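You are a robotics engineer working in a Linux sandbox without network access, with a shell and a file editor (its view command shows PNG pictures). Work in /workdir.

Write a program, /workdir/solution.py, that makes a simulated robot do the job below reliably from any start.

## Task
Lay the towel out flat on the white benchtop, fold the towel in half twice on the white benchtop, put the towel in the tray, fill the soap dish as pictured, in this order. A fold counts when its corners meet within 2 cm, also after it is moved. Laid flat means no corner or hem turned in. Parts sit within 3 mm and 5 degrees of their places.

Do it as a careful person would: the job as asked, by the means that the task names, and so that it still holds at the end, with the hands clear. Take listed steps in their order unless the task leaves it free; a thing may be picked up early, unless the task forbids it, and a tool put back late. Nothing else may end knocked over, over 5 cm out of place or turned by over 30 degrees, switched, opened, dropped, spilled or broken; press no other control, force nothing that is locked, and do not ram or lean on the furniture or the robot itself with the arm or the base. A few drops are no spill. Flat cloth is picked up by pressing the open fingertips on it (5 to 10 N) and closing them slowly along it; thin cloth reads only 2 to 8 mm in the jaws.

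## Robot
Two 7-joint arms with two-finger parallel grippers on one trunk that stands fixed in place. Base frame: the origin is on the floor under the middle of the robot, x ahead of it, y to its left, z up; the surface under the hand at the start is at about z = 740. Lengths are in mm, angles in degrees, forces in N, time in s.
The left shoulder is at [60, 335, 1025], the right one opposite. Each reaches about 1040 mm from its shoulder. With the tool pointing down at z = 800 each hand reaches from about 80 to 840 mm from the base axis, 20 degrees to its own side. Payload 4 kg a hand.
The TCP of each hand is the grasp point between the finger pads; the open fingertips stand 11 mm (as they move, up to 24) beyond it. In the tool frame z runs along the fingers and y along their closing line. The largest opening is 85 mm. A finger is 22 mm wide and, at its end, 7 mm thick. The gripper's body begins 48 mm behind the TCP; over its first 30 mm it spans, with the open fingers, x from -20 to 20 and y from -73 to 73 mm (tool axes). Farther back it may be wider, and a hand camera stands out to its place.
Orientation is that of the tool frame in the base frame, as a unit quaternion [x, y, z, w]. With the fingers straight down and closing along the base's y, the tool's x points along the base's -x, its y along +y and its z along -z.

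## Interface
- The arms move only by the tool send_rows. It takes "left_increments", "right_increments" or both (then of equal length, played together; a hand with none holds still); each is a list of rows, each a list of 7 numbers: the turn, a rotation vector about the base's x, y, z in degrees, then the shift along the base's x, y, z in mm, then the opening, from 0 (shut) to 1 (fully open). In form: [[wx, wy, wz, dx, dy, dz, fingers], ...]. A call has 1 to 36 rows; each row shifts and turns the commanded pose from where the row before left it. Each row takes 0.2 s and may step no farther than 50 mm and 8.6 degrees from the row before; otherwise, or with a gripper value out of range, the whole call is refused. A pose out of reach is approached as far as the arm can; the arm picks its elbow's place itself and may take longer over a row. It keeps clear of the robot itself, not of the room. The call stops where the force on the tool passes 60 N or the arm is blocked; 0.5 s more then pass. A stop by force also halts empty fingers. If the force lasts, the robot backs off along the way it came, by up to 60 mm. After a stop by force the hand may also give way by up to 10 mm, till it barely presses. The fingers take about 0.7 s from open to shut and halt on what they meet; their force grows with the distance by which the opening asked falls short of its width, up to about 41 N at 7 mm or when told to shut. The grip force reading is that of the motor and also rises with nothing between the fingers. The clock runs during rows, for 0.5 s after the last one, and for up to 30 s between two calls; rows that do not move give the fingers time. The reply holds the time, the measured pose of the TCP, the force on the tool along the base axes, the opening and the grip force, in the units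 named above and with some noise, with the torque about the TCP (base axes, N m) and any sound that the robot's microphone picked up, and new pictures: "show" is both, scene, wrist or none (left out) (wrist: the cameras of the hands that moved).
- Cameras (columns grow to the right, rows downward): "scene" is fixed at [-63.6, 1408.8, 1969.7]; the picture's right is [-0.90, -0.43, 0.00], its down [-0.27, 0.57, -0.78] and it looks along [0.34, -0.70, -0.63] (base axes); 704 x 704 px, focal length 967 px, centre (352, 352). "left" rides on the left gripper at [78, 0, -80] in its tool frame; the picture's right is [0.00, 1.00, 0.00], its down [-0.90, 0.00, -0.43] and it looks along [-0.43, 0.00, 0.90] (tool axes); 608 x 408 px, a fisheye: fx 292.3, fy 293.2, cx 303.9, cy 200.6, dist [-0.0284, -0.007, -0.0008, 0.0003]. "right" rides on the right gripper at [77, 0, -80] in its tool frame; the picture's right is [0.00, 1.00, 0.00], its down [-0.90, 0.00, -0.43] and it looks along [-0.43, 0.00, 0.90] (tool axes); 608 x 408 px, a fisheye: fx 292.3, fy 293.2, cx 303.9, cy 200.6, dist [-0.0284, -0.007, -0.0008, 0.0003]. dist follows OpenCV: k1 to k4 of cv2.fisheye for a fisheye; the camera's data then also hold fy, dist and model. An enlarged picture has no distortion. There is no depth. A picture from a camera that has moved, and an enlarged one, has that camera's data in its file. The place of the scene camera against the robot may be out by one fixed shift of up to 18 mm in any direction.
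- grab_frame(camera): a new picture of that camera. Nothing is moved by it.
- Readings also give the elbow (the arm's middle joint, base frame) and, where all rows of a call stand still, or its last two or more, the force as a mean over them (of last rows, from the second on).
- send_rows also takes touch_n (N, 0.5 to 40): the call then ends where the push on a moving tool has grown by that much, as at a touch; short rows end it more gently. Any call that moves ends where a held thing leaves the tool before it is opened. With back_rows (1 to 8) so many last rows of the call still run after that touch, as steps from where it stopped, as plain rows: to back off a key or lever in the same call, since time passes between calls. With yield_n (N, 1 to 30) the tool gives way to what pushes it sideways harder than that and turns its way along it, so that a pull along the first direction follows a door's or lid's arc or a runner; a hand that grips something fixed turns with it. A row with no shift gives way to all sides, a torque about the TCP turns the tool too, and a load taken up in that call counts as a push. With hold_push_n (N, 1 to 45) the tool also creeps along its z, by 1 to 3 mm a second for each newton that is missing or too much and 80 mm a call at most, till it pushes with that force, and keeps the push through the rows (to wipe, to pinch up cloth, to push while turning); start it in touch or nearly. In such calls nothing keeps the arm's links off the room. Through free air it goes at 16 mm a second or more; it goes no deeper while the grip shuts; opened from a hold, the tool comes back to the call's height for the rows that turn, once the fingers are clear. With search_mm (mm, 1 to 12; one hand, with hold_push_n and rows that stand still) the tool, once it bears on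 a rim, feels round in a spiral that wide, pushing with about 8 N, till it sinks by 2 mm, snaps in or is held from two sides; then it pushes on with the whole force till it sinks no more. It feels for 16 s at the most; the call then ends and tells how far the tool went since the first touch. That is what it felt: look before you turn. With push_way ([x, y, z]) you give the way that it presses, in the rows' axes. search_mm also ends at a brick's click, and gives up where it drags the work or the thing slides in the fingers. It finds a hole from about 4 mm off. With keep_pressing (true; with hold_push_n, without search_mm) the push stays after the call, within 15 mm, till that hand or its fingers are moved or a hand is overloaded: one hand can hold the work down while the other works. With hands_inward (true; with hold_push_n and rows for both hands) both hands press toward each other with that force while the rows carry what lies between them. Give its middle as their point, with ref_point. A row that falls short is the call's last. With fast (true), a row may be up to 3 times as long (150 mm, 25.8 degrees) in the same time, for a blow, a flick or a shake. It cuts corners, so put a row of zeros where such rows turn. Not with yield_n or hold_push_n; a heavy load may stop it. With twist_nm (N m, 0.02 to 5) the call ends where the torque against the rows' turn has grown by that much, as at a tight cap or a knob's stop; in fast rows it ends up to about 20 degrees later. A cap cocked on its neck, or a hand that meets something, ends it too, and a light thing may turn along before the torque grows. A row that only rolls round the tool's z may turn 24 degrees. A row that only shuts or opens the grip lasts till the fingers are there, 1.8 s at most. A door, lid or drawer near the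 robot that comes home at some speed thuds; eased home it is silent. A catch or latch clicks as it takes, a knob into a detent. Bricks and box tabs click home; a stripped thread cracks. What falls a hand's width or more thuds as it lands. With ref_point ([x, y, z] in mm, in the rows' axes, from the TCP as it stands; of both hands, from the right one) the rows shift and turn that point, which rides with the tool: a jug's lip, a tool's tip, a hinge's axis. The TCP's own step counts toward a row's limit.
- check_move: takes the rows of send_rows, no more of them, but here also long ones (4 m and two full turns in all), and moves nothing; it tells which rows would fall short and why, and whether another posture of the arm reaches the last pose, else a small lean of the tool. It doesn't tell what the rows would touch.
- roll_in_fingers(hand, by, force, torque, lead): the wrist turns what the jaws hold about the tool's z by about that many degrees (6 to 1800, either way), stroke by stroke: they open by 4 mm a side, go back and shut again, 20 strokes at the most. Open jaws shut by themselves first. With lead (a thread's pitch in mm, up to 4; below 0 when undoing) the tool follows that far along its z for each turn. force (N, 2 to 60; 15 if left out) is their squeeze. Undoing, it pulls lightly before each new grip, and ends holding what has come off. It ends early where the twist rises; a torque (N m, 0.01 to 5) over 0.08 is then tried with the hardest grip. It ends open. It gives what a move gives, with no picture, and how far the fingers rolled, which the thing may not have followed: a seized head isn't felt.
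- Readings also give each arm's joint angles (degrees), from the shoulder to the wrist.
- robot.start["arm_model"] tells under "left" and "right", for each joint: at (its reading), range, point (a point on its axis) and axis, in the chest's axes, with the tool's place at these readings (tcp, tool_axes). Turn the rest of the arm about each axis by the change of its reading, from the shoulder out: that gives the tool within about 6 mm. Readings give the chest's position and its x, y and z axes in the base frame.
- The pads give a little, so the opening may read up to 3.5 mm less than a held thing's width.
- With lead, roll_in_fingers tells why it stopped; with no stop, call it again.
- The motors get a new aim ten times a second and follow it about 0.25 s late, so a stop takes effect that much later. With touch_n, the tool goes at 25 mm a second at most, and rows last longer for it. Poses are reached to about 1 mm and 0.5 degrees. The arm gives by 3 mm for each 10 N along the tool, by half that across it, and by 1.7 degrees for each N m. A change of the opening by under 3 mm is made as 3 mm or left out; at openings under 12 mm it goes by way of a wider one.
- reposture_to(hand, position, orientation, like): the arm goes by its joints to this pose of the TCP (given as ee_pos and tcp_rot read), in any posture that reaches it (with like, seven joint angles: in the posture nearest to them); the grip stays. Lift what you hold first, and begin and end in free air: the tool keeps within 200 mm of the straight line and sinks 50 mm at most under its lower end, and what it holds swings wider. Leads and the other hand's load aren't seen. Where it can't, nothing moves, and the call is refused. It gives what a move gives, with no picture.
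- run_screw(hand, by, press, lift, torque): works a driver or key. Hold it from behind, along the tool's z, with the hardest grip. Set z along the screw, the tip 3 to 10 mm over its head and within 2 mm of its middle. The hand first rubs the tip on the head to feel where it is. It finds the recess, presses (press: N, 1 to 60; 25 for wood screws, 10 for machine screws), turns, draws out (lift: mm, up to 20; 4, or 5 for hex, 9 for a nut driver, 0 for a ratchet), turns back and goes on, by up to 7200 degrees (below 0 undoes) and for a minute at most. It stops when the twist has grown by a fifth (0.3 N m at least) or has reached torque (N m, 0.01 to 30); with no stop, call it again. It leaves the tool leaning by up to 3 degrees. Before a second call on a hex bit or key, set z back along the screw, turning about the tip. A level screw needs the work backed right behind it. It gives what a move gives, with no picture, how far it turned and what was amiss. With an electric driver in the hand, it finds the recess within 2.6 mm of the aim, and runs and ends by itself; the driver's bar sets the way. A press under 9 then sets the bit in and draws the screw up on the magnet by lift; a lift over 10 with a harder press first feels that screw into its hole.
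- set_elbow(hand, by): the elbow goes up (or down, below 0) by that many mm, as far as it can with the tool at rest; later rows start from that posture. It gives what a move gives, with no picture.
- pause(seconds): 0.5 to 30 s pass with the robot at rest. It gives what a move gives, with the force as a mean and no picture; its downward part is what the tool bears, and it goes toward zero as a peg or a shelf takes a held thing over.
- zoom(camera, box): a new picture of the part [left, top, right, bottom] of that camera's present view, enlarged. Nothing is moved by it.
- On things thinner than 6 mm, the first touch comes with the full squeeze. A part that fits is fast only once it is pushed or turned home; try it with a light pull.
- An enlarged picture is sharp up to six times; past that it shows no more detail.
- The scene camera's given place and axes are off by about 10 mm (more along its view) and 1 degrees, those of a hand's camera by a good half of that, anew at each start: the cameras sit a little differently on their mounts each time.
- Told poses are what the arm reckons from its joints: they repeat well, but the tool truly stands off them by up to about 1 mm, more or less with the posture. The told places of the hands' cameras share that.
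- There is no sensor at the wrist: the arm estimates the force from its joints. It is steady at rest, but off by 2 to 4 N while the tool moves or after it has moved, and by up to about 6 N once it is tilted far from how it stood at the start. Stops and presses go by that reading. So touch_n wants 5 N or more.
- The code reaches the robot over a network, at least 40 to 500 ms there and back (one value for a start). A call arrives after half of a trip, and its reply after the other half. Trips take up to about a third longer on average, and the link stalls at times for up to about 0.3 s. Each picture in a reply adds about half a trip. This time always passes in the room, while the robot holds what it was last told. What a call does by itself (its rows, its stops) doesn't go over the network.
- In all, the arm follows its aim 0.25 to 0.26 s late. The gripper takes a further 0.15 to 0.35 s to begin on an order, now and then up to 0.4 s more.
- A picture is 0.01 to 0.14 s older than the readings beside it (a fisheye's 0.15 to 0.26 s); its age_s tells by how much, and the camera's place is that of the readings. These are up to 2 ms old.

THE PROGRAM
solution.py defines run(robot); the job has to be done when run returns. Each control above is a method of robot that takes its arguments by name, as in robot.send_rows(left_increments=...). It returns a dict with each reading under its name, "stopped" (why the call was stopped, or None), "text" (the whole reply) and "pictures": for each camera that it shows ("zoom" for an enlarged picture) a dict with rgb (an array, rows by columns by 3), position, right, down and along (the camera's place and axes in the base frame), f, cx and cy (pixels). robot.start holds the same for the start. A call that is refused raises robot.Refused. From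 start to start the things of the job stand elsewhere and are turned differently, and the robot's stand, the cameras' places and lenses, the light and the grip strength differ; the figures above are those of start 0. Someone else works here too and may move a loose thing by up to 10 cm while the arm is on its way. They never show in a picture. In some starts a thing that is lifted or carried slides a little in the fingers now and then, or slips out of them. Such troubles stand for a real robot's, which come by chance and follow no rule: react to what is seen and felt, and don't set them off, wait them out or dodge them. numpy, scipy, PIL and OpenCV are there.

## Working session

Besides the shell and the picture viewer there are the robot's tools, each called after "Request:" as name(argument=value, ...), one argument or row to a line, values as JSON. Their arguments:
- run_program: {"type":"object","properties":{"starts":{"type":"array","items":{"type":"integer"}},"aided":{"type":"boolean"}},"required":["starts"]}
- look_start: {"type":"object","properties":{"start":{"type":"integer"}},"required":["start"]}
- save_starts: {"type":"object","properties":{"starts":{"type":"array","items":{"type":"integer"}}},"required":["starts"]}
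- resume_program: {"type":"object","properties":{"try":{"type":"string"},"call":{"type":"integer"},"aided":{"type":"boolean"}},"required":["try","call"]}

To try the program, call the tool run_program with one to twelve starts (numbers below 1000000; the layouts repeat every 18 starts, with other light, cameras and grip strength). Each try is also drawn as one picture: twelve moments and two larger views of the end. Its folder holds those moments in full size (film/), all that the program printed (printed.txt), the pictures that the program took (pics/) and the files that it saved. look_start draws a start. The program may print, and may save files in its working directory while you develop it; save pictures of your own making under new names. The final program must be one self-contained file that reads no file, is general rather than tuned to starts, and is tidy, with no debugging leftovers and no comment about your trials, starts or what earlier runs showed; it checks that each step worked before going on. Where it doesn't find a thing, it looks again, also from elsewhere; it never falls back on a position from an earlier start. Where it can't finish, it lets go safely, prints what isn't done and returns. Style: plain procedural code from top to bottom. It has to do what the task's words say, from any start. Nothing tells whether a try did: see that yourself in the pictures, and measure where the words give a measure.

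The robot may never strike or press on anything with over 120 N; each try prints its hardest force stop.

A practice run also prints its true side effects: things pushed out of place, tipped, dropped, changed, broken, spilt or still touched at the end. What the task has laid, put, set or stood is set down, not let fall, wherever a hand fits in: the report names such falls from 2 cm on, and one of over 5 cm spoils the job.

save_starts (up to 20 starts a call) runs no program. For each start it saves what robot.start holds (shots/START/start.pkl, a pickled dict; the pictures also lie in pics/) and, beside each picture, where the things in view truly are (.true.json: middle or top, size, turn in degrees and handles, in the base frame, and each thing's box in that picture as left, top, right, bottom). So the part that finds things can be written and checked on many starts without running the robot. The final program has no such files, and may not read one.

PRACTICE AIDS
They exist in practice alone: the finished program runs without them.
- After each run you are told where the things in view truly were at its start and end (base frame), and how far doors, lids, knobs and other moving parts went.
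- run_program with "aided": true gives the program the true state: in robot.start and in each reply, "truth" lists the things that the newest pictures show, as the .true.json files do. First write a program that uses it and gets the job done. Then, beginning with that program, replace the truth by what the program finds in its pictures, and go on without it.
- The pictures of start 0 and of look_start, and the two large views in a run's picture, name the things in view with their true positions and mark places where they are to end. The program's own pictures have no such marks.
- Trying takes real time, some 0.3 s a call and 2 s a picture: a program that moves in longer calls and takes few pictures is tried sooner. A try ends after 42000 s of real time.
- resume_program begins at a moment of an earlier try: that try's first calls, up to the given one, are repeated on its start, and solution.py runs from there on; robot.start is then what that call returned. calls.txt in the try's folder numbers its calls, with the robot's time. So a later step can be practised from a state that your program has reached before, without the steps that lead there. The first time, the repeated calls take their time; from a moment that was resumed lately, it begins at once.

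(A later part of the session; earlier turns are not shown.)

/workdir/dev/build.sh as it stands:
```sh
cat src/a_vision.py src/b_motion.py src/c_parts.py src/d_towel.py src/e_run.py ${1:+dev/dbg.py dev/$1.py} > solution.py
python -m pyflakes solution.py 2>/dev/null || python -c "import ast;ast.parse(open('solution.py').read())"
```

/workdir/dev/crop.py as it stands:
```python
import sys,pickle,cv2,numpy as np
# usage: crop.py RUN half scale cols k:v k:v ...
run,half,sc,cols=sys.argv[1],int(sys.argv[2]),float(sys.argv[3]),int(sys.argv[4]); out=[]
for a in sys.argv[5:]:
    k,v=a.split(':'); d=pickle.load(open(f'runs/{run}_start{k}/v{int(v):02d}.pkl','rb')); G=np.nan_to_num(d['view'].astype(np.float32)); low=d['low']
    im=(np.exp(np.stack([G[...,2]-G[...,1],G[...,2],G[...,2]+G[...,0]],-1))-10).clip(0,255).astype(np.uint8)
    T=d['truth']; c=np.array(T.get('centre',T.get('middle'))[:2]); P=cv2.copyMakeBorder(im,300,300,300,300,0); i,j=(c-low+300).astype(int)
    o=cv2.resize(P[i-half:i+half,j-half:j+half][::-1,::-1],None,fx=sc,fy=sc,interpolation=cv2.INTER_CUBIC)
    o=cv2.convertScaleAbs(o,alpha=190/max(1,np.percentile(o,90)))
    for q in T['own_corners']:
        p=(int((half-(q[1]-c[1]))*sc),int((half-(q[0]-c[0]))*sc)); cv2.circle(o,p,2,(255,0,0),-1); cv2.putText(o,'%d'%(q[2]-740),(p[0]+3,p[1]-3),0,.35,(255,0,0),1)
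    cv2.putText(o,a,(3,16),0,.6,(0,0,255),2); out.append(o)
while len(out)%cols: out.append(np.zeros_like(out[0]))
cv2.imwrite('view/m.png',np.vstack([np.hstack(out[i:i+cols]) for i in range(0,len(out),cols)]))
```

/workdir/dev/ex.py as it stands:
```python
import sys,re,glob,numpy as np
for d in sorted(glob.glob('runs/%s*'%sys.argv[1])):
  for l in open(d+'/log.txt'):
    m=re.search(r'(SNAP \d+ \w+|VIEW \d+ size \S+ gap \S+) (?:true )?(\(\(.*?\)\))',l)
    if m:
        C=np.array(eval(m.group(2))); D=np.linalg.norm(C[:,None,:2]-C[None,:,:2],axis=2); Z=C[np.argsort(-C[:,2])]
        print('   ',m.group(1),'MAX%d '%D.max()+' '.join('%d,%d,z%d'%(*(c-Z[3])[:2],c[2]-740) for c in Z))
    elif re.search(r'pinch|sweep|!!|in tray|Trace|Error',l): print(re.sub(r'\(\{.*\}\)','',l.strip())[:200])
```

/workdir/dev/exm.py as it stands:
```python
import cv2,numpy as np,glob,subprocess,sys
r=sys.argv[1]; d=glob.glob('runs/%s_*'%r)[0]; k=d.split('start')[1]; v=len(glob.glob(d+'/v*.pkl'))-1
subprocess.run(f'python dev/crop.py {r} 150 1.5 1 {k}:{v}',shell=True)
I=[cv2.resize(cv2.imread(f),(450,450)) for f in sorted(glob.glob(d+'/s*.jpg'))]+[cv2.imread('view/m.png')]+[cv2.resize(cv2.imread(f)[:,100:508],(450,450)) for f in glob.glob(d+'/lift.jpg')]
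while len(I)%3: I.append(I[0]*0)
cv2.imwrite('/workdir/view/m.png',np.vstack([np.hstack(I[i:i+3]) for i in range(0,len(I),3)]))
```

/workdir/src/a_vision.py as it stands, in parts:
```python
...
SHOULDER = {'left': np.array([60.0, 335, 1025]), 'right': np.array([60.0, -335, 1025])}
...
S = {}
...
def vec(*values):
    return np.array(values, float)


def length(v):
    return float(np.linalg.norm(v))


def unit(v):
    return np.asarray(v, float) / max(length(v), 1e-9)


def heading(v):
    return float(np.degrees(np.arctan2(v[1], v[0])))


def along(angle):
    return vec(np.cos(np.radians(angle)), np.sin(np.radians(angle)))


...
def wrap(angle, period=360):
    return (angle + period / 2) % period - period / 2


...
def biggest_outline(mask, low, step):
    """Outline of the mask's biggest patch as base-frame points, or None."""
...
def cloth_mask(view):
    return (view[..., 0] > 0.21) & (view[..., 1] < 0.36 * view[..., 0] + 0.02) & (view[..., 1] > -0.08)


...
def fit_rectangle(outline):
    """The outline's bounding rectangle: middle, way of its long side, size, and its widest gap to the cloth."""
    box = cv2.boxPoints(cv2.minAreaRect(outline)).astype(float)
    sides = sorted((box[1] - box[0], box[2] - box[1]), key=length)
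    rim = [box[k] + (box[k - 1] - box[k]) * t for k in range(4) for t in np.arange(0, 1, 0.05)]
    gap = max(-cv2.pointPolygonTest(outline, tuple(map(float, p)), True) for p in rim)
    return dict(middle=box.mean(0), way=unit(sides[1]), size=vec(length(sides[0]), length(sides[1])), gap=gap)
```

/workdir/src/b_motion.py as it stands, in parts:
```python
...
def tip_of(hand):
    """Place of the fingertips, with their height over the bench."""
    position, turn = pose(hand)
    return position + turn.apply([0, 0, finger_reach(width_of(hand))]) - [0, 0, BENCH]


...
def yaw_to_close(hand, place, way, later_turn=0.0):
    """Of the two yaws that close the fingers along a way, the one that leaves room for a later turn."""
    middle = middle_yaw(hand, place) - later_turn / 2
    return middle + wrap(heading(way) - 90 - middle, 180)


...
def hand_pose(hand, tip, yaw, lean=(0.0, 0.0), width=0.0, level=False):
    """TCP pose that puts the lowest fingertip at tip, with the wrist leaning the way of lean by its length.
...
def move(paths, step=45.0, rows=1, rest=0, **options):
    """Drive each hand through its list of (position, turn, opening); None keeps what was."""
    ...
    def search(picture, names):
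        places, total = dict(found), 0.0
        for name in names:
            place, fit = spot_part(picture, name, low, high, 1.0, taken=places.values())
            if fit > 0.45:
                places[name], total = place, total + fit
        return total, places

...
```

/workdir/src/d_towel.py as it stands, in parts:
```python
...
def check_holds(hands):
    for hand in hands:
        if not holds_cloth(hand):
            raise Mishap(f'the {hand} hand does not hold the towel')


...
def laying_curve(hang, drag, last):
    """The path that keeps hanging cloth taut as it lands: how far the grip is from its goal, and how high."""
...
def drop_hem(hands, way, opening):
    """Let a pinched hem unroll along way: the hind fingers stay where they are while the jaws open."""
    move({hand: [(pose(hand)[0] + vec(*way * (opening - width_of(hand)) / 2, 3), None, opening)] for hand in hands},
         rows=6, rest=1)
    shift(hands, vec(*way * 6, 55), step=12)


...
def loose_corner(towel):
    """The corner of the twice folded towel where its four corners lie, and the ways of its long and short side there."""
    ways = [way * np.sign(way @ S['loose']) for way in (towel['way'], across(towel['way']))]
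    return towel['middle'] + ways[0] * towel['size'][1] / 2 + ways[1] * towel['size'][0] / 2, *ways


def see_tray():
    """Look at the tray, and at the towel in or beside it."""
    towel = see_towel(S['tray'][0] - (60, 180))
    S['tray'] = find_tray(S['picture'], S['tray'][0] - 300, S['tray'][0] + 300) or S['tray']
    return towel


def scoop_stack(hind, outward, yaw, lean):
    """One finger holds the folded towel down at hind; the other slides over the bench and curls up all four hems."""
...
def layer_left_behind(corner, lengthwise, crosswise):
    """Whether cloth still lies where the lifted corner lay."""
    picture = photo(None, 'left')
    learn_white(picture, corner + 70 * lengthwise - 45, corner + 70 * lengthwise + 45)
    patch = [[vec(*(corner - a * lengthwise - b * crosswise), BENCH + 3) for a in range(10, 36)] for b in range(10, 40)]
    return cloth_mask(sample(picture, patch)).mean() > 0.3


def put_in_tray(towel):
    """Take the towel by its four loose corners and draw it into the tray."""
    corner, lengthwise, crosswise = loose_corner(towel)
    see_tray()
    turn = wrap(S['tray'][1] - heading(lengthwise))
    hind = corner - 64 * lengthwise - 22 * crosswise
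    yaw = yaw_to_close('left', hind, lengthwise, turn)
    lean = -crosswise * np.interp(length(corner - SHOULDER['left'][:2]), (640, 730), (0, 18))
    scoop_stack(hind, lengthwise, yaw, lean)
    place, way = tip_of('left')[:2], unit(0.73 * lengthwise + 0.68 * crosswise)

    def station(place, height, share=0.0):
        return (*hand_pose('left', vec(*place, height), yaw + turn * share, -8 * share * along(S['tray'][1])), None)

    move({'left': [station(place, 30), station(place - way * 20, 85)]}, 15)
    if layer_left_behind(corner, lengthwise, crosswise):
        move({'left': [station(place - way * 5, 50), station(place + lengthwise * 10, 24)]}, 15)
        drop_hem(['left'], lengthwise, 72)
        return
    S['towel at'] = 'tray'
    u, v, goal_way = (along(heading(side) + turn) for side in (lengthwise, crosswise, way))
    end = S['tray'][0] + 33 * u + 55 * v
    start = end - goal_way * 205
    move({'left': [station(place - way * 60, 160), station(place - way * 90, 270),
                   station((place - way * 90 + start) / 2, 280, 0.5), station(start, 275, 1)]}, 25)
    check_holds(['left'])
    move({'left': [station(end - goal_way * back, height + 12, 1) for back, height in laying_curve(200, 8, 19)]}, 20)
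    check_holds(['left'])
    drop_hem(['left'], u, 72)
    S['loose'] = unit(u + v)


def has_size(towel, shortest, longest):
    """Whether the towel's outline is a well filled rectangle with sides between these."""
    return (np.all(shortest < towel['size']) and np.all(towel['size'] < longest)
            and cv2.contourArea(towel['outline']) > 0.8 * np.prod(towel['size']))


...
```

```bash
cd /workdir && python dev/ex.py 041; grep -E "scoop|layer" runs/041_start7/log.txt | cut -c1-190; python dev/exm.py 041
```

```text
    VIEW 0 size (156,210) gap 0.93 MAX14 -7,0,z31 -5,-14,z19 -2,-9,z10 0,0,z3
    VIEW 1 size (157,205) gap 0.93 MAX15 -7,2,z32 -5,-13,z19 -2,-8,z10 0,0,z3
    VIEW 2 size (157,206) gap 0.92 MAX15 -7,2,z32 -5,-13,z19 -2,-8,z10 0,0,z3
    VIEW 3 size (150,209) gap 0.67 MAX15 -7,2,z32 -5,-13,z19 -2,-8,z10 0,0,z3
    SNAP 0 up MAX10 -8,7,z123 -5,0,z99 -2,0,z89 0,0,z77
    SNAP 1 landed MAX22 -13,-18,z78 -4,-5,z55 -3,-3,z45 0,0,z33
    SNAP 2 opened MAX17 -6,-10,z28 8,-2,z19 8,0,z13 0,0,z9
    VIEW 4 size (175,218) gap 0.75 MAX17 -6,-10,z28 8,-2,z19 8,0,z13 0,0,z9
363.9 #27 in tray False ((702,396),9.7) {right:(0.06,0.10) left:(0.06,0.11)}
 341.9 #17 scoop_stack  -> None L(534,78.4,9.9) w12.7 F(3,-4,13) R(330,-580,341) w85.3 F(0,1,-1)
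 344.1 #19 layer_left_behind ((553,23.6),(-0.01,-1.00),(1.00,-0.01)) -> False 
```

View /workdir/view/m.png

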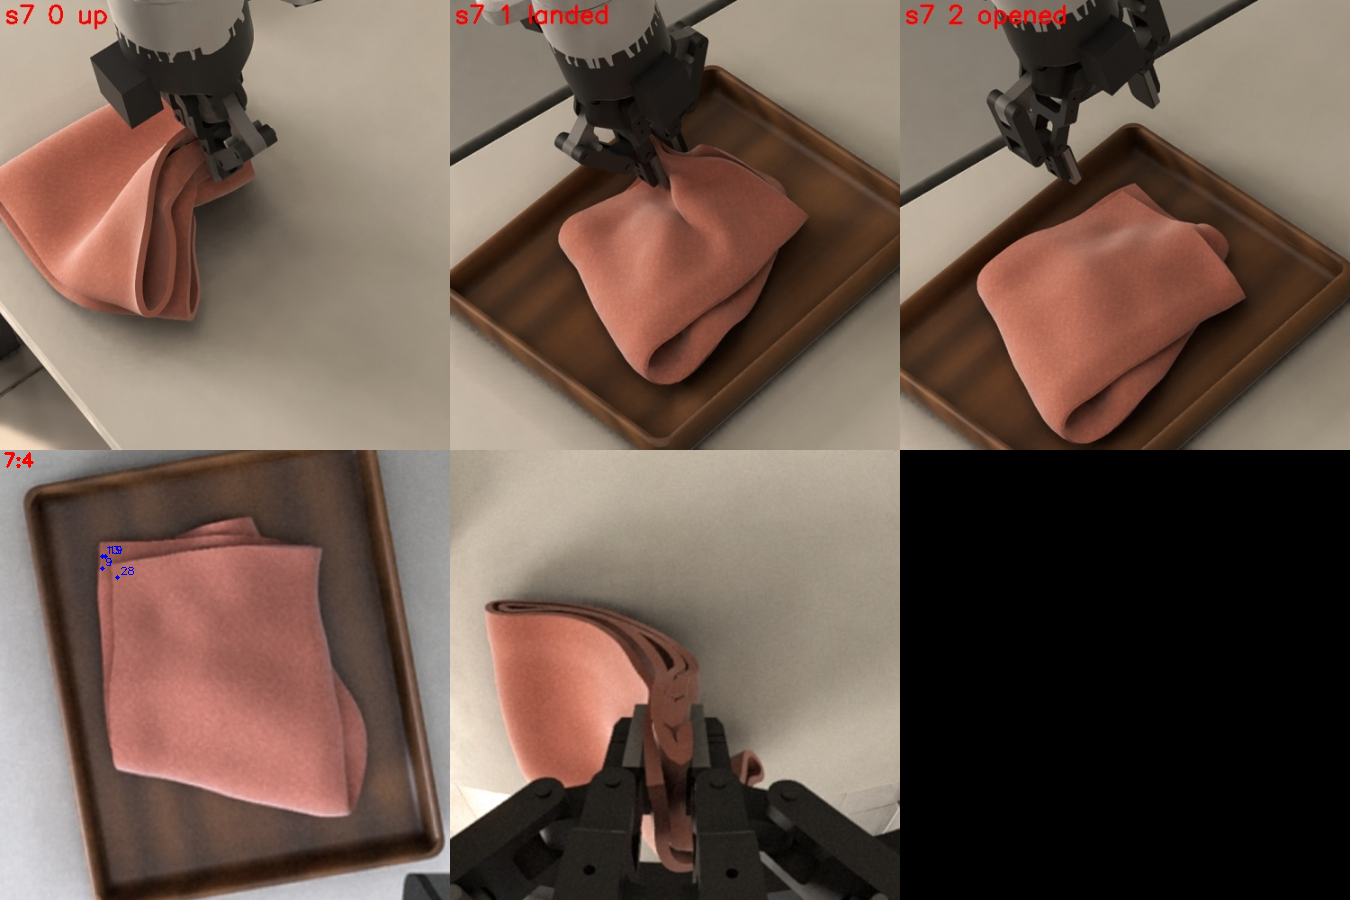

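```bash
cd /workdir && python - <<'E'
D='src/d_towel.py'; s=open(D).read()
i,j=s.index('def put_in_tray('),s.index('def has_size(')
s=s[:i]+'''def put_in_tray(towel):
    """Take the towel by the middle of its open hems and draw it into the tray."""
    corner, way, crosswise = loose_corner(towel)
    see_tray()
    middle, bearing = S['tray']
    turn = wrap(bearing - heading(way))
    hind = corner - 64 * way - 68 * crosswise
    yaw = yaw_to_close('left', hind, way, turn)
    scoop_stack(hind, way, yaw, -crosswise * np.interp(length(hind - SHOULDER['left'][:2]), (570, 660), (0, 18)))
    place = tip_of('left')[:2]

    def station(place, height, share=0.0):
        return (*hand_pose('left', vec(*place, height), yaw + turn * share, -8 * share * along(bearing)), None)

    move({'left': [station(place, 30), station(place - way * 35, 90)]}, 15)
    if layer_left_behind(corner, way, crosswise):
        move({'left': [station(place - way * 5, 50), station(place + way * 10, 24)]}, 15)
        drop_hem(['left'], way, 72)
        return
    S['towel at'] = 'tray'
    u, v = (along(heading(side) + turn) for side in (way, crosswise))
    end = middle + 35 * u + 10 * v
    start = end - u * 150
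    move({'left': [station(place - way * 80, 150), station(place - way * 100, 225),
                   station((place - way * 100 + start) / 2, 230, 0.5), station(start, 225, 1)]}, 25)
    check_holds(['left'])
    move({'left': [station(end - u * back, height + 12, 1) for back, height in laying_curve(142, 8, 19)]}, 20)
    check_holds(['left'])
    drop_hem(['left'], u, 72)
    S['loose'] = unit(u + v)


'''+s[j:]
open(D,'w').write(s)
E
sh dev/build.sh x7
```

```text
(no output)
```

Request:
resume_program(
  try="038_start7",
  call=148,
  aided=true,
)

```text
start 7: the program ran to its end; ended at 366 s after 35 calls; force stops 0; side effects: none; picture: runs/042_start7/film.png
truly, at the start (base frame, mm): towel middle [538.0, 117.0, 762.0], its own corners [[626.0, 158.0, 743.0], [564.0, 17.0, 743.0], [577.0, 29.0, 763.0], [507.0, 236.0, 743.0]], 28% lying open; white benchtop top [750.0, 60.0, 740.0], turned -90.0 degrees; wash tray top [700.0, 394.0, 746.0], turned -80.0 degrees; soap dish middle [433.0, -331.0, 765.0], turned -60.0 degrees; drain grid middle [525.0, -172.0, 746.0], turned 33.0 degrees; loofah pad middle [432.0, -90.0, 745.0], turned -179.0 degrees; round soap middle [586.0, -292.0, 748.0], turned -96.0 degrees; dish lid middle [808.0, -345.0, 754.0], turned 30.0 degrees; turmeric carton middle [500.0, -615.0, 749.0], turned -82.0 degrees; peel carton middle [600.0, -610.0, 749.0], turned -100.0 degrees; rosewater carton middle [690.0, -615.0, 749.0], turned -86.0 degrees
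truly, at the end (base frame, mm): towel middle [703.0, 401.0, 758.0], its own corners [[779.0, 475.0, 775.0], [782.0, 485.0, 749.0], [793.0, 483.0, 755.0], [789.0, 484.0, 761.0]], 26% lying open; white benchtop top [750.0, 60.0, 740.0], turned -90.0 degrees; wash tray top [700.0, 394.0, 746.0], turned -80.0 degrees; soap dish middle [433.0, -331.0, 765.0], turned -60.0 degrees; drain grid middle [684.0, -420.0, 746.0], turned 33.0 degrees; loofah pad middle [539.0, -340.0, 745.0], turned -179.0 degrees; round soap middle [586.0, -420.0, 748.0], turned -97.0 degrees; dish lid middle [808.0, -345.0, 754.0], turned 30.0 degrees; tray middle [700.0, 394.0, 754.0], turned -80.0 degrees; turmeric carton middle [500.0, -615.0, 749.0], turned -82.0 degrees; gift box left front ear middle [490.0, -745.0, 741.0], turned to -0.0 degrees (shut 90.0, open 0.0); peel carton middle [600.0, -610.0, 749.0], turned -100.0 degrees
truly, parts that move: gift box left front ear turns from 90 (shut) to 0 (open) degrees: -0 at the start, -0 to -0 on the way, -0 at the end
```

```bash
cd /workdir && python dev/ex.py 042; grep -E "scoop|layer" runs/042_start7/log.txt | cut -c1-190; python dev/exm.py 042
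```

```text
    VIEW 0 size (156,210) gap 0.93 MAX14 -7,0,z31 -5,-14,z19 -2,-9,z10 0,0,z3
    VIEW 1 size (157,207) gap 0.92 MAX16 -7,2,z32 -5,-14,z19 -3,-9,z10 0,0,z3
    VIEW 2 size (157,206) gap 0.92 MAX16 -7,2,z32 -5,-14,z19 -3,-9,z10 0,0,z3
    VIEW 3 size (150,210) gap 0.68 MAX16 -7,2,z32 -5,-14,z19 -3,-9,z10 0,0,z3
    SNAP 0 up MAX69 10,69,z133 5,6,z108 7,9,z102 0,0,z92
    SNAP 1 landed MAX79 -78,-13,z80 -7,-4,z66 -11,7,z59 0,0,z46
    SNAP 2 opened MAX16 -3,-10,z35 7,-1,z21 11,-2,z15 0,0,z9
    VIEW 4 size (163,217) gap 0.93 MAX16 -3,-10,z35 7,-1,z21 11,-2,z15 0,0,z9
365.1 #27 in tray True ((702,395),9.5) {right:(0.06,0.10) left:(0.06,0.11)}
 343.8 #17 scoop_stack  -> None L(487,80.0,10.1) w13.2 F(4,0,12) R(329,-580,340) w85.3 F(0,1,-1)
 346.8 #19 layer_left_behind ((552,24.6),(-0.01,-1.00),(1.00,-0.01)) -> False 
```

View /workdir/view/m.png

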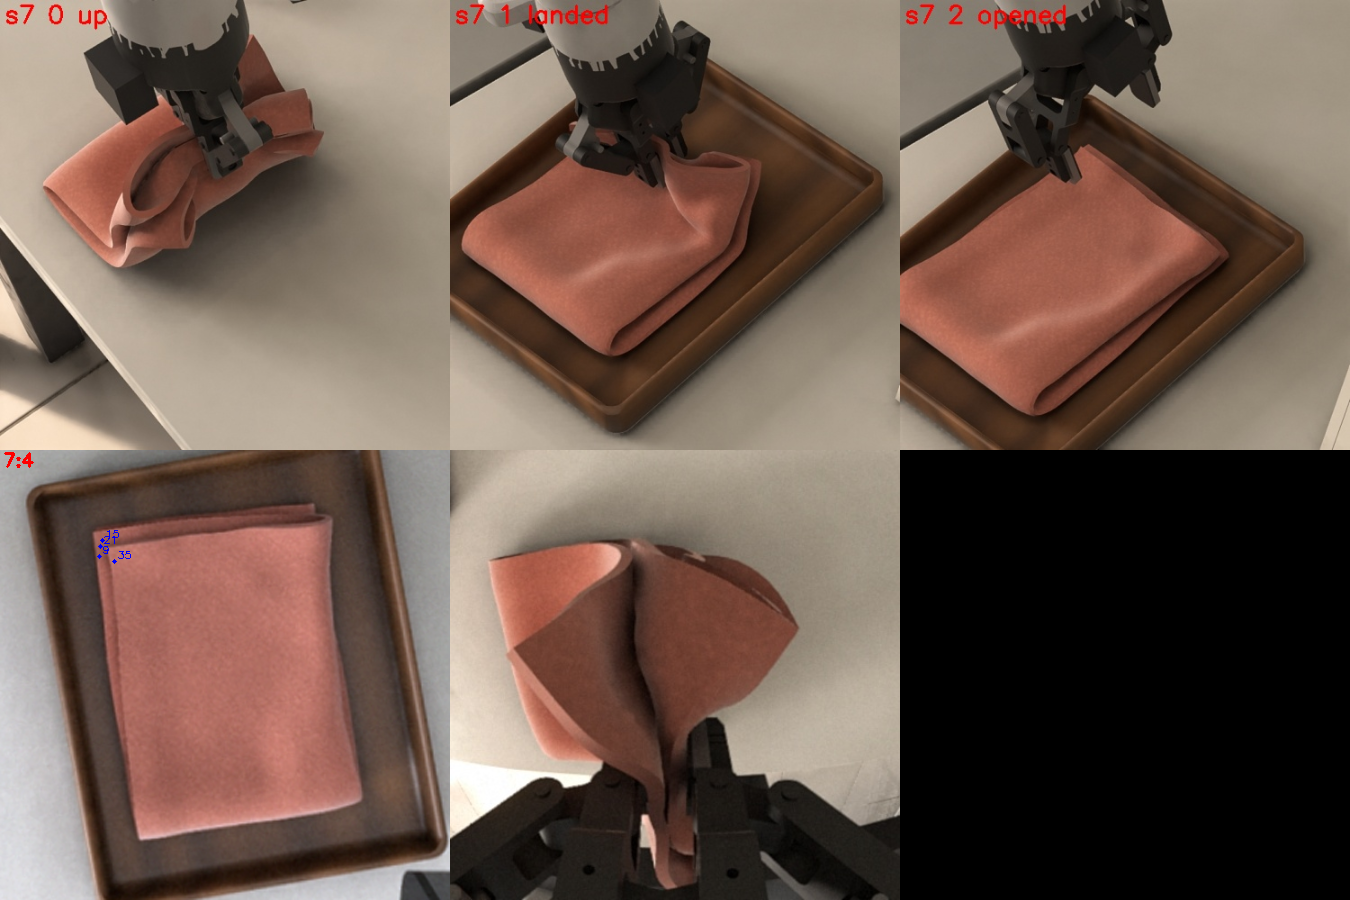

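```bash
cd /workdir && cat > dev/chk.py <<'E'
import pickle,glob,sys,re
exec(open('src/a_vision.py').read())
def load(f):
    d=pickle.load(open(f,'rb')); view=d['view'].astype(np.float32); low=d['low']
    outline=biggest_outline(cloth_mask(cv2.GaussianBlur(view,(0,0),1.0)),low,1.0)
    t=dict(fit_rectangle(outline),outline=outline,low=low,view=view)
    C=np.array(d['truth']['own_corners']); D=np.linalg.norm(C[:,None,:2]-C[None,:,:2],axis=2)
    if t['size'][1]>330: kind='strip'; bad=np.sort(D,1)[:,1].max()
    else: kind='stack'; bad=D.max()
    return t,kind,bad,C,d
def views(runs):
    for r in runs:
        for f in sorted(glob.glob('runs/%s*/v*.pkl'%r)):
            log=open(f.rsplit('/',1)[0]+'/log.txt').read(); v=int(f[-6:-4]); m=re.search(r'VIEW %d size \((\S+),(\S+)\) gap (\S+)'%v,log)
            a,b,g=map(float,m.groups())
            if g>0.78 and 138<a<200 and (165<b<230 or 380<b<425): yield f
def lines(view):
    g=np.nan_to_num(view[...,2]); return np.hypot(*np.gradient(cv2.GaussianBlur(g,(0,0),1.0)-cv2.GaussianBlur(g,(0,0),3.0)))
if __name__=='__main__':
  ims=[]
  for f in views(sys.argv[1:]):
    t,kind,bad,C,d=load(f); L=lines(t['view']); m=np.zeros(L.shape,np.uint8); cv2.fillPoly(m,[(t['outline']-t['low'])[:,::-1].astype(np.int32)],1); dist=cv2.distanceTransform(m,cv2.DIST_L2,5)
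    o=[np.sort(L[dist>k])[-60] for k in (15,20,25,30,40)]
    print(f[5:-4],kind,'bad %d'%bad,t['size'].round(),'fill %.2f gap %.0f'%(cv2.contourArea(t['outline'])/np.prod(t['size']),t['gap']),'med %.4f'%np.median(L[dist>25]),np.round(o,3))
E
python dev/chk.py 036 037 038 041 042
```

```text
036_start7/v00 strip bad 15 [152. 406.] fill 0.95 gap 9 med 0.0079 [0.025 0.024 0.024 0.024 0.023]
036_start7/v01 stack bad 15 [155. 206.] fill 0.95 gap 8 med 0.0080 [0.023 0.023 0.023 0.023 0.022]
036_start7/v02 stack bad 15 [156. 212.] fill 0.91 gap 25 med 0.0060 [0.019 0.018 0.018 0.017 0.016]
036_start7/v03 stack bad 19 [171. 200.] fill 0.89 gap 21 med 0.0074 [0.023 0.022 0.021 0.021 0.02 ]
037_start0/v09 strip bad 75 [153. 412.] fill 0.93 gap 20 med 0.0044 [0.091 0.091 0.091 0.091 0.083]
037_start0/v10 strip bad 77 [150. 410.] fill 0.94 gap 17 med 0.0043 [0.103 0.087 0.068 0.06  0.052]
037_start0/v11 stack bad 74 [153. 203.] fill 0.96 gap 9 med 0.0040 [0.012 0.012 0.011 0.011 0.011]
037_start0/v12 stack bad 74 [154. 212.] fill 0.89 gap 43 med 0.0020 [0.012 0.012 0.011 0.011 0.01 ]
037_start0/v13 stack bad 97 [169. 221.] fill 0.86 gap 29 med 0.0038 [0.013 0.012 0.011 0.011 0.011]
037_start0/v14 stack bad 97 [170. 221.] fill 0.86 gap 29 med 0.0038 [0.014 0.012 0.012 0.011 0.011]
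037_start0/v15 stack bad 107 [186. 201.] fill 0.80 gap 36 med 0.0041 [0.102 0.092 0.02  0.011 0.011]
037_start0/v21 strip bad 14 [154. 407.] fill 0.94 gap 11 med 0.0041 [0.013 0.013 0.013 0.013 0.012]
037_start0/v22 strip bad 14 [149. 409.] fill 0.96 gap 8 med 0.0038 [0.012 0.012 0.012 0.012 0.011]
037_start0/v23 stack bad 36 [176. 214.] fill 0.84 gap 24 med 0.0041 [0.065 0.059 0.051 0.02  0.01 ]
037_start1/v04 strip bad 15 [156. 411.] fill 0.93 gap 12 med 0.0063 [0.02  0.02  0.019 0.019 0.019]
037_start1/v05 strip bad 15 [152. 411.] fill 0.94 gap 10 med 0.0063 [0.02  0.02  0.02  0.019 0.019]
037_start1/v06 stack bad 13 [156. 205.] fill 0.94 gap 7 med 0.0065 [0.02  0.019 0.019 0.019 0.018]
037_start1/v07 stack bad 13 [156. 204.] fill 0.94 gap 8 med 0.0065 [0.049 0.02  0.019 0.019 0.018]
037_start1/v08 stack bad 13 [155. 207.] fill 0.95 gap 9 med 0.0065 [0.019 0.019 0.019 0.018 0.018]
037_start1/v09 stack bad 80 [171. 198.] fill 0.91 gap 19 med 0.0063 [0.019 0.019 0.019 0.018 0.018]
037_start12/v06 strip bad 13 [153. 412.] fill 0.95 gap 10 med 0.0069 [0.023 0.021 0.021 0.021 0.021]
037_start12/v07 strip bad 13 [152. 413.] fill 0.95 gap 10 med 0.0072 [0.029 0.021 0.021 0.021 0.02 ]
037_start16/v01 strip bad 127 [146. 415.] fill 0.83 gap 66 med 0.0071 [0.132 0.128 0.123 0.121 0.117]
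037_start16/v06 strip bad 16 [159. 405.] fill 0.93 gap 12 med 0.0061 [0.065 0.064 0.061 0.019 0.018]
037_start16/v07 strip bad 15 [161. 404.] fill 0.93 gap 13 med 0.0062 [0.08  0.079 0.075 0.024 0.018]
037_start16/v08 stack bad 15 [170. 210.] fill 0.89 gap 27 med 0.0065 [0.069 0.065 0.024 0.019 0.017]
037_start16/v09 stack bad 15 [171. 218.] fill 0.88 gap 30 med 0.0051 [0.019 0.018 0.017 0.016 0.016]
037_start16/v10 stack bad 61 [183. 212.] fill 0.83 gap 35 med 0.0065 [0.019 0.019 0.019 0.018 0.017]
037_start16/v19 strip bad 14 [153. 410.] fill 0.93 gap 12 med 0.0061 [0.019 0.019 0.019 0.019 0.018]
037_start16/v20 strip bad 15 [150. 411.] fill 0.95 gap 9 med 0.0061 [0.018 0.018 0.018 0.018 0.017]
037_start16/v21 stack bad 19 [152. 208.] fill 0.96 gap 9 med 0.0064 [0.018 0.018 0.018 0.017 0.017]
037_start16/v22 stack bad 19 [153. 216.] fill 0.95 gap 10 med 0.0052 [0.017 0.017 0.016 0.016 0.015]
037_start16/v23 stack bad 21 [173. 199.] fill 0.82 gap 36 med 0.0068 [0.024 0.022 0.02  0.019 0.019]
037_start2/v06 strip bad 20 [154. 404.] fill 0.95 gap 15 med 0.0056 [0.133 0.116 0.018 0.017 0.016]
037_start2/v07 strip bad 20 [156. 404.] fill 0.94 gap 14 med 0.0054 [0.143 0.135 0.048 0.017 0.016]
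037_start3/v14 strip bad 20 [161. 411.] fill 0.94 gap 12 med 0.0047 [0.116 0.109 0.096 0.084 0.013]
037_start3/v15 strip bad 21 [164. 412.] fill 0.94 gap 13 med 0.0046 [0.131 0.128 0.124 0.117 0.013]
037_start3/v16 stack bad 13 [169. 208.] fill 0.93 gap 13 med 0.0045 [0.013 0.013 0.013 0.013 0.012]
037_start3/v17 stack bad 12 [167. 205.] fill 0.94 gap 12 med 0.0045 [0.014 0.013 0.013 0.013 0.013]
037_start3/v18 stack bad 12 [172. 211.] fill 0.81 gap 44 med 0.0042 [0.013 0.012 0.012 0.012 0.011]
037_start3/v25 strip bad 9 [156. 409.] fill 0.92 gap 12 med 0.0045 [0.014 0.014 0.014 0.013 0.013]
037_start3/v26 strip bad 9 [165. 407.] fill 0.81 gap 40 med 0.0044 [0.032 0.023 0.021 0.018 0.013]
037_start4/v04 strip bad 17 [151. 409.] fill 0.95 gap 9 med 0.0050 [0.016 0.016 0.015 0.015 0.014]
037_start4/v05 strip bad 16 [151. 410.] fill 0.95 gap 9 med 0.0053 [0.017 0.016 0.016 0.016 0.016]
037_start5/v04 strip bad 15 [154. 409.] fill 0.93 gap 12 med 0.0049 [0.016 0.015 0.015 0.015 0.014]
037_start5/v05 strip bad 17 [149. 410.] fill 0.95 gap 8 med 0.0047 [0.015 0.015 0.015 0.014 0.014]
037_start5/v08 strip bad 34 [152. 407.] fill 0.85 gap 47 med 0.0050 [0.132 0.118 0.085 0.069 0.054]
037_start5/v17 strip bad 13 [155. 410.] fill 0.92 gap 14 med 0.0049 [0.016 0.015 0.015 0.015 0.015]
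037_start5/v18 strip bad 12 [151. 414.] fill 0.93 gap 12 med 0.0048 [0.015 0.015 0.015 0.014 0.014]
037_start6/v07 strip bad 17 [154. 410.] fill 0.95 gap 11 med 0.0058 [0.093 0.089 0.021 0.018 0.017]
037_start6/v08 strip bad 17 [158. 410.] fill 0.94 gap 11 med 0.0058 [0.115 0.112 0.033 0.018 0.017]
037_start6/v09 stack bad 12 [162. 206.] fill 0.95 gap 10 med 0.0058 [0.025 0.017 0.017 0.017 0.016]
037_start6/v10 stack bad 13 [161. 204.] fill 0.95 gap 9 med 0.0058 [0.026 0.017 0.017 0.017 0.016]
037_start6/v11 stack bad 13 [161. 210.] fill 0.95 gap 10 med 0.0043 [0.017 0.016 0.016 0.015 0.015]
037_start6/v12 stack bad 16 [178. 198.] fill 0.88 gap 18 med 0.0057 [0.119 0.036 0.018 0.017 0.017]
037_start6/v19 strip bad 12 [159. 412.] fill 0.92 gap 15 med 0.0058 [0.018 0.018 0.018 0.017 0.017]
037_start6/v20 strip bad 12 [157. 411.] fill 0.93 gap 13 med 0.0057 [0.018 0.018 0.018 0.017 0.017]
037_start6/v21 stack bad 224 [163. 215.] fill 0.92 gap 21 med 0.0070 [0.106 0.105 0.104 0.103 0.094]
037_start6/v22 stack bad 224 [164. 223.] fill 0.92 gap 19 med 0.0046 [0.161 0.161 0.161 0.161 0.156]
037_start6/v23 stack bad 194 [165. 185.] fill 0.79 gap 34 med 0.0061 [0.197 0.173 0.162 0.153 0.142]
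037_start7/v04 strip bad 10 [157. 413.] fill 0.91 gap 14 med 0.0076 [0.024 0.024 0.023 0.023 0.022]
037_start7/v05 strip bad 10 [151. 412.] fill 0.94 gap 11 med 0.0079 [0.025 0.025 0.025 0.025 0.023]
037_start7/v06 stack bad 11 [157. 211.] fill 0.91 gap 11 med 0.0077 [0.023 0.023 0.023 0.023 0.022]
037_start7/v07 stack bad 11 [159. 215.] fill 0.82 gap 35 med 0.0060 [0.019 0.019 0.017 0.017 0.016]
037_start7/v08 stack bad 12 [179. 210.] fill 0.88 gap 20 med 0.0078 [0.029 0.023 0.023 0.023 0.023]
037_start7/v09 stack bad 12 [189. 218.] fill 0.88 gap 21 med 0.0053 [0.06  0.022 0.018 0.017 0.017]
037_start7/v10 stack bad 21 [199. 199.] fill 0.80 gap 56 med 0.0055 [0.092 0.077 0.055 0.031 0.016]
037_start7/v11 stack bad 14 [180. 215.] fill 0.91 gap 42 med 0.0061 [0.107 0.089 0.044 0.021 0.02 ]
037_start8/v08 strip bad 19 [152. 409.] fill 0.95 gap 10 med 0.0054 [0.073 0.018 0.017 0.017 0.016]
037_start8/v09 strip bad 19 [155. 409.] fill 0.94 gap 10 med 0.0053 [0.096 0.03  0.016 0.016 0.016]
037_start8/v10 stack bad 7 [158. 205.] fill 0.94 gap 13 med 0.0056 [0.017 0.017 0.017 0.016 0.016]
037_start8/v11 stack bad 7 [159. 210.] fill 0.94 gap 14 med 0.0045 [0.015 0.015 0.014 0.014 0.014]
037_start8/v12 stack bad 9 [172. 200.] fill 0.90 gap 17 med 0.0054 [0.026 0.016 0.015 0.015 0.015]
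037_start9/v05 strip bad 12 [154. 409.] fill 0.95 gap 9 med 0.0060 [0.019 0.019 0.018 0.018 0.018]
037_start9/v06 strip bad 12 [154. 406.] fill 0.96 gap 10 med 0.0060 [0.019 0.018 0.018 0.018 0.018]
037_start9/v07 stack bad 237 [166. 219.] fill 0.90 gap 25 med 0.0067 [0.108 0.105 0.1   0.09  0.082]
037_start9/v08 stack bad 237 [167. 180.] fill 0.92 gap 23 med 0.0034 [0.075 0.074 0.074 0.073 0.039]
037_start9/v09 stack bad 208 [182. 188.] fill 0.83 gap 45 med 0.0064 [0.088 0.088 0.088 0.087 0.087]
037_start9/v20 strip bad 15 [155. 406.] fill 0.93 gap 14 med 0.0059 [0.02  0.018 0.018 0.018 0.017]
037_start9/v21 strip bad 15 [150. 405.] fill 0.94 gap 32 med 0.0058 [0.03  0.027 0.022 0.018 0.017]
037_start9/v22 stack bad 31 [160. 211.] fill 0.93 gap 13 med 0.0060 [0.053 0.018 0.017 0.017 0.016]
037_start9/v23 stack bad 31 [156. 180.] fill 0.95 gap 8 med 0.0028 [0.009 0.008 0.008 0.008 0.008]
037_start9/v24 stack bad 59 [175. 205.] fill 0.90 gap 24 med 0.0059 [0.108 0.061 0.017 0.017 0.016]
038_start7/v00 strip bad 15 [153. 405.] fill 0.95 gap 8 med 0.0074 [0.023 0.023 0.023 0.023 0.022]
038_start7/v01 stack bad 14 [155. 210.] fill 0.94 gap 9 med 0.0078 [0.024 0.023 0.023 0.022 0.021]
038_start7/v02 stack bad 14 [158. 208.] fill 0.92 gap 11 med 0.0075 [0.049 0.027 0.021 0.021 0.02 ]
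038_start7/v03 stack bad 14 [157. 212.] fill 0.91 gap 20 med 0.0061 [0.02  0.019 0.019 0.018 0.017]
038_start7/v04 stack bad 18 [162. 172.] fill 0.90 gap 15 med 0.0072 [0.021 0.021 0.021 0.02  0.019]
041_start7/v00 stack bad 14 [156. 210.] fill 0.93 gap 9 med 0.0077 [0.024 0.022 0.022 0.021 0.021]
041_start7/v01 stack bad 15 [157. 205.] fill 0.93 gap 11 med 0.0076 [0.062 0.034 0.022 0.022 0.02 ]
041_start7/v02 stack bad 15 [157. 206.] fill 0.92 gap 11 med 0.0079 [0.05  0.026 0.022 0.022 0.02 ]
042_start7/v00 stack bad 14 [156. 210.] fill 0.93 gap 9 med 0.0077 [0.024 0.022 0.022 0.021 0.021]
042_start7/v01 stack bad 16 [157. 207.] fill 0.92 gap 11 med 0.0076 [0.064 0.033 0.023 0.022 0.021]
042_start7/v02 stack bad 16 [157. 206.] fill 0.92 gap 10 med 0.0078 [0.049 0.026 0.022 0.021 0.02 ]
042_start7/v04 stack bad 16 [163. 217.] fill 0.93 gap 13 med 0.0069 [0.068 0.021 0.02  0.02  0.019]
```

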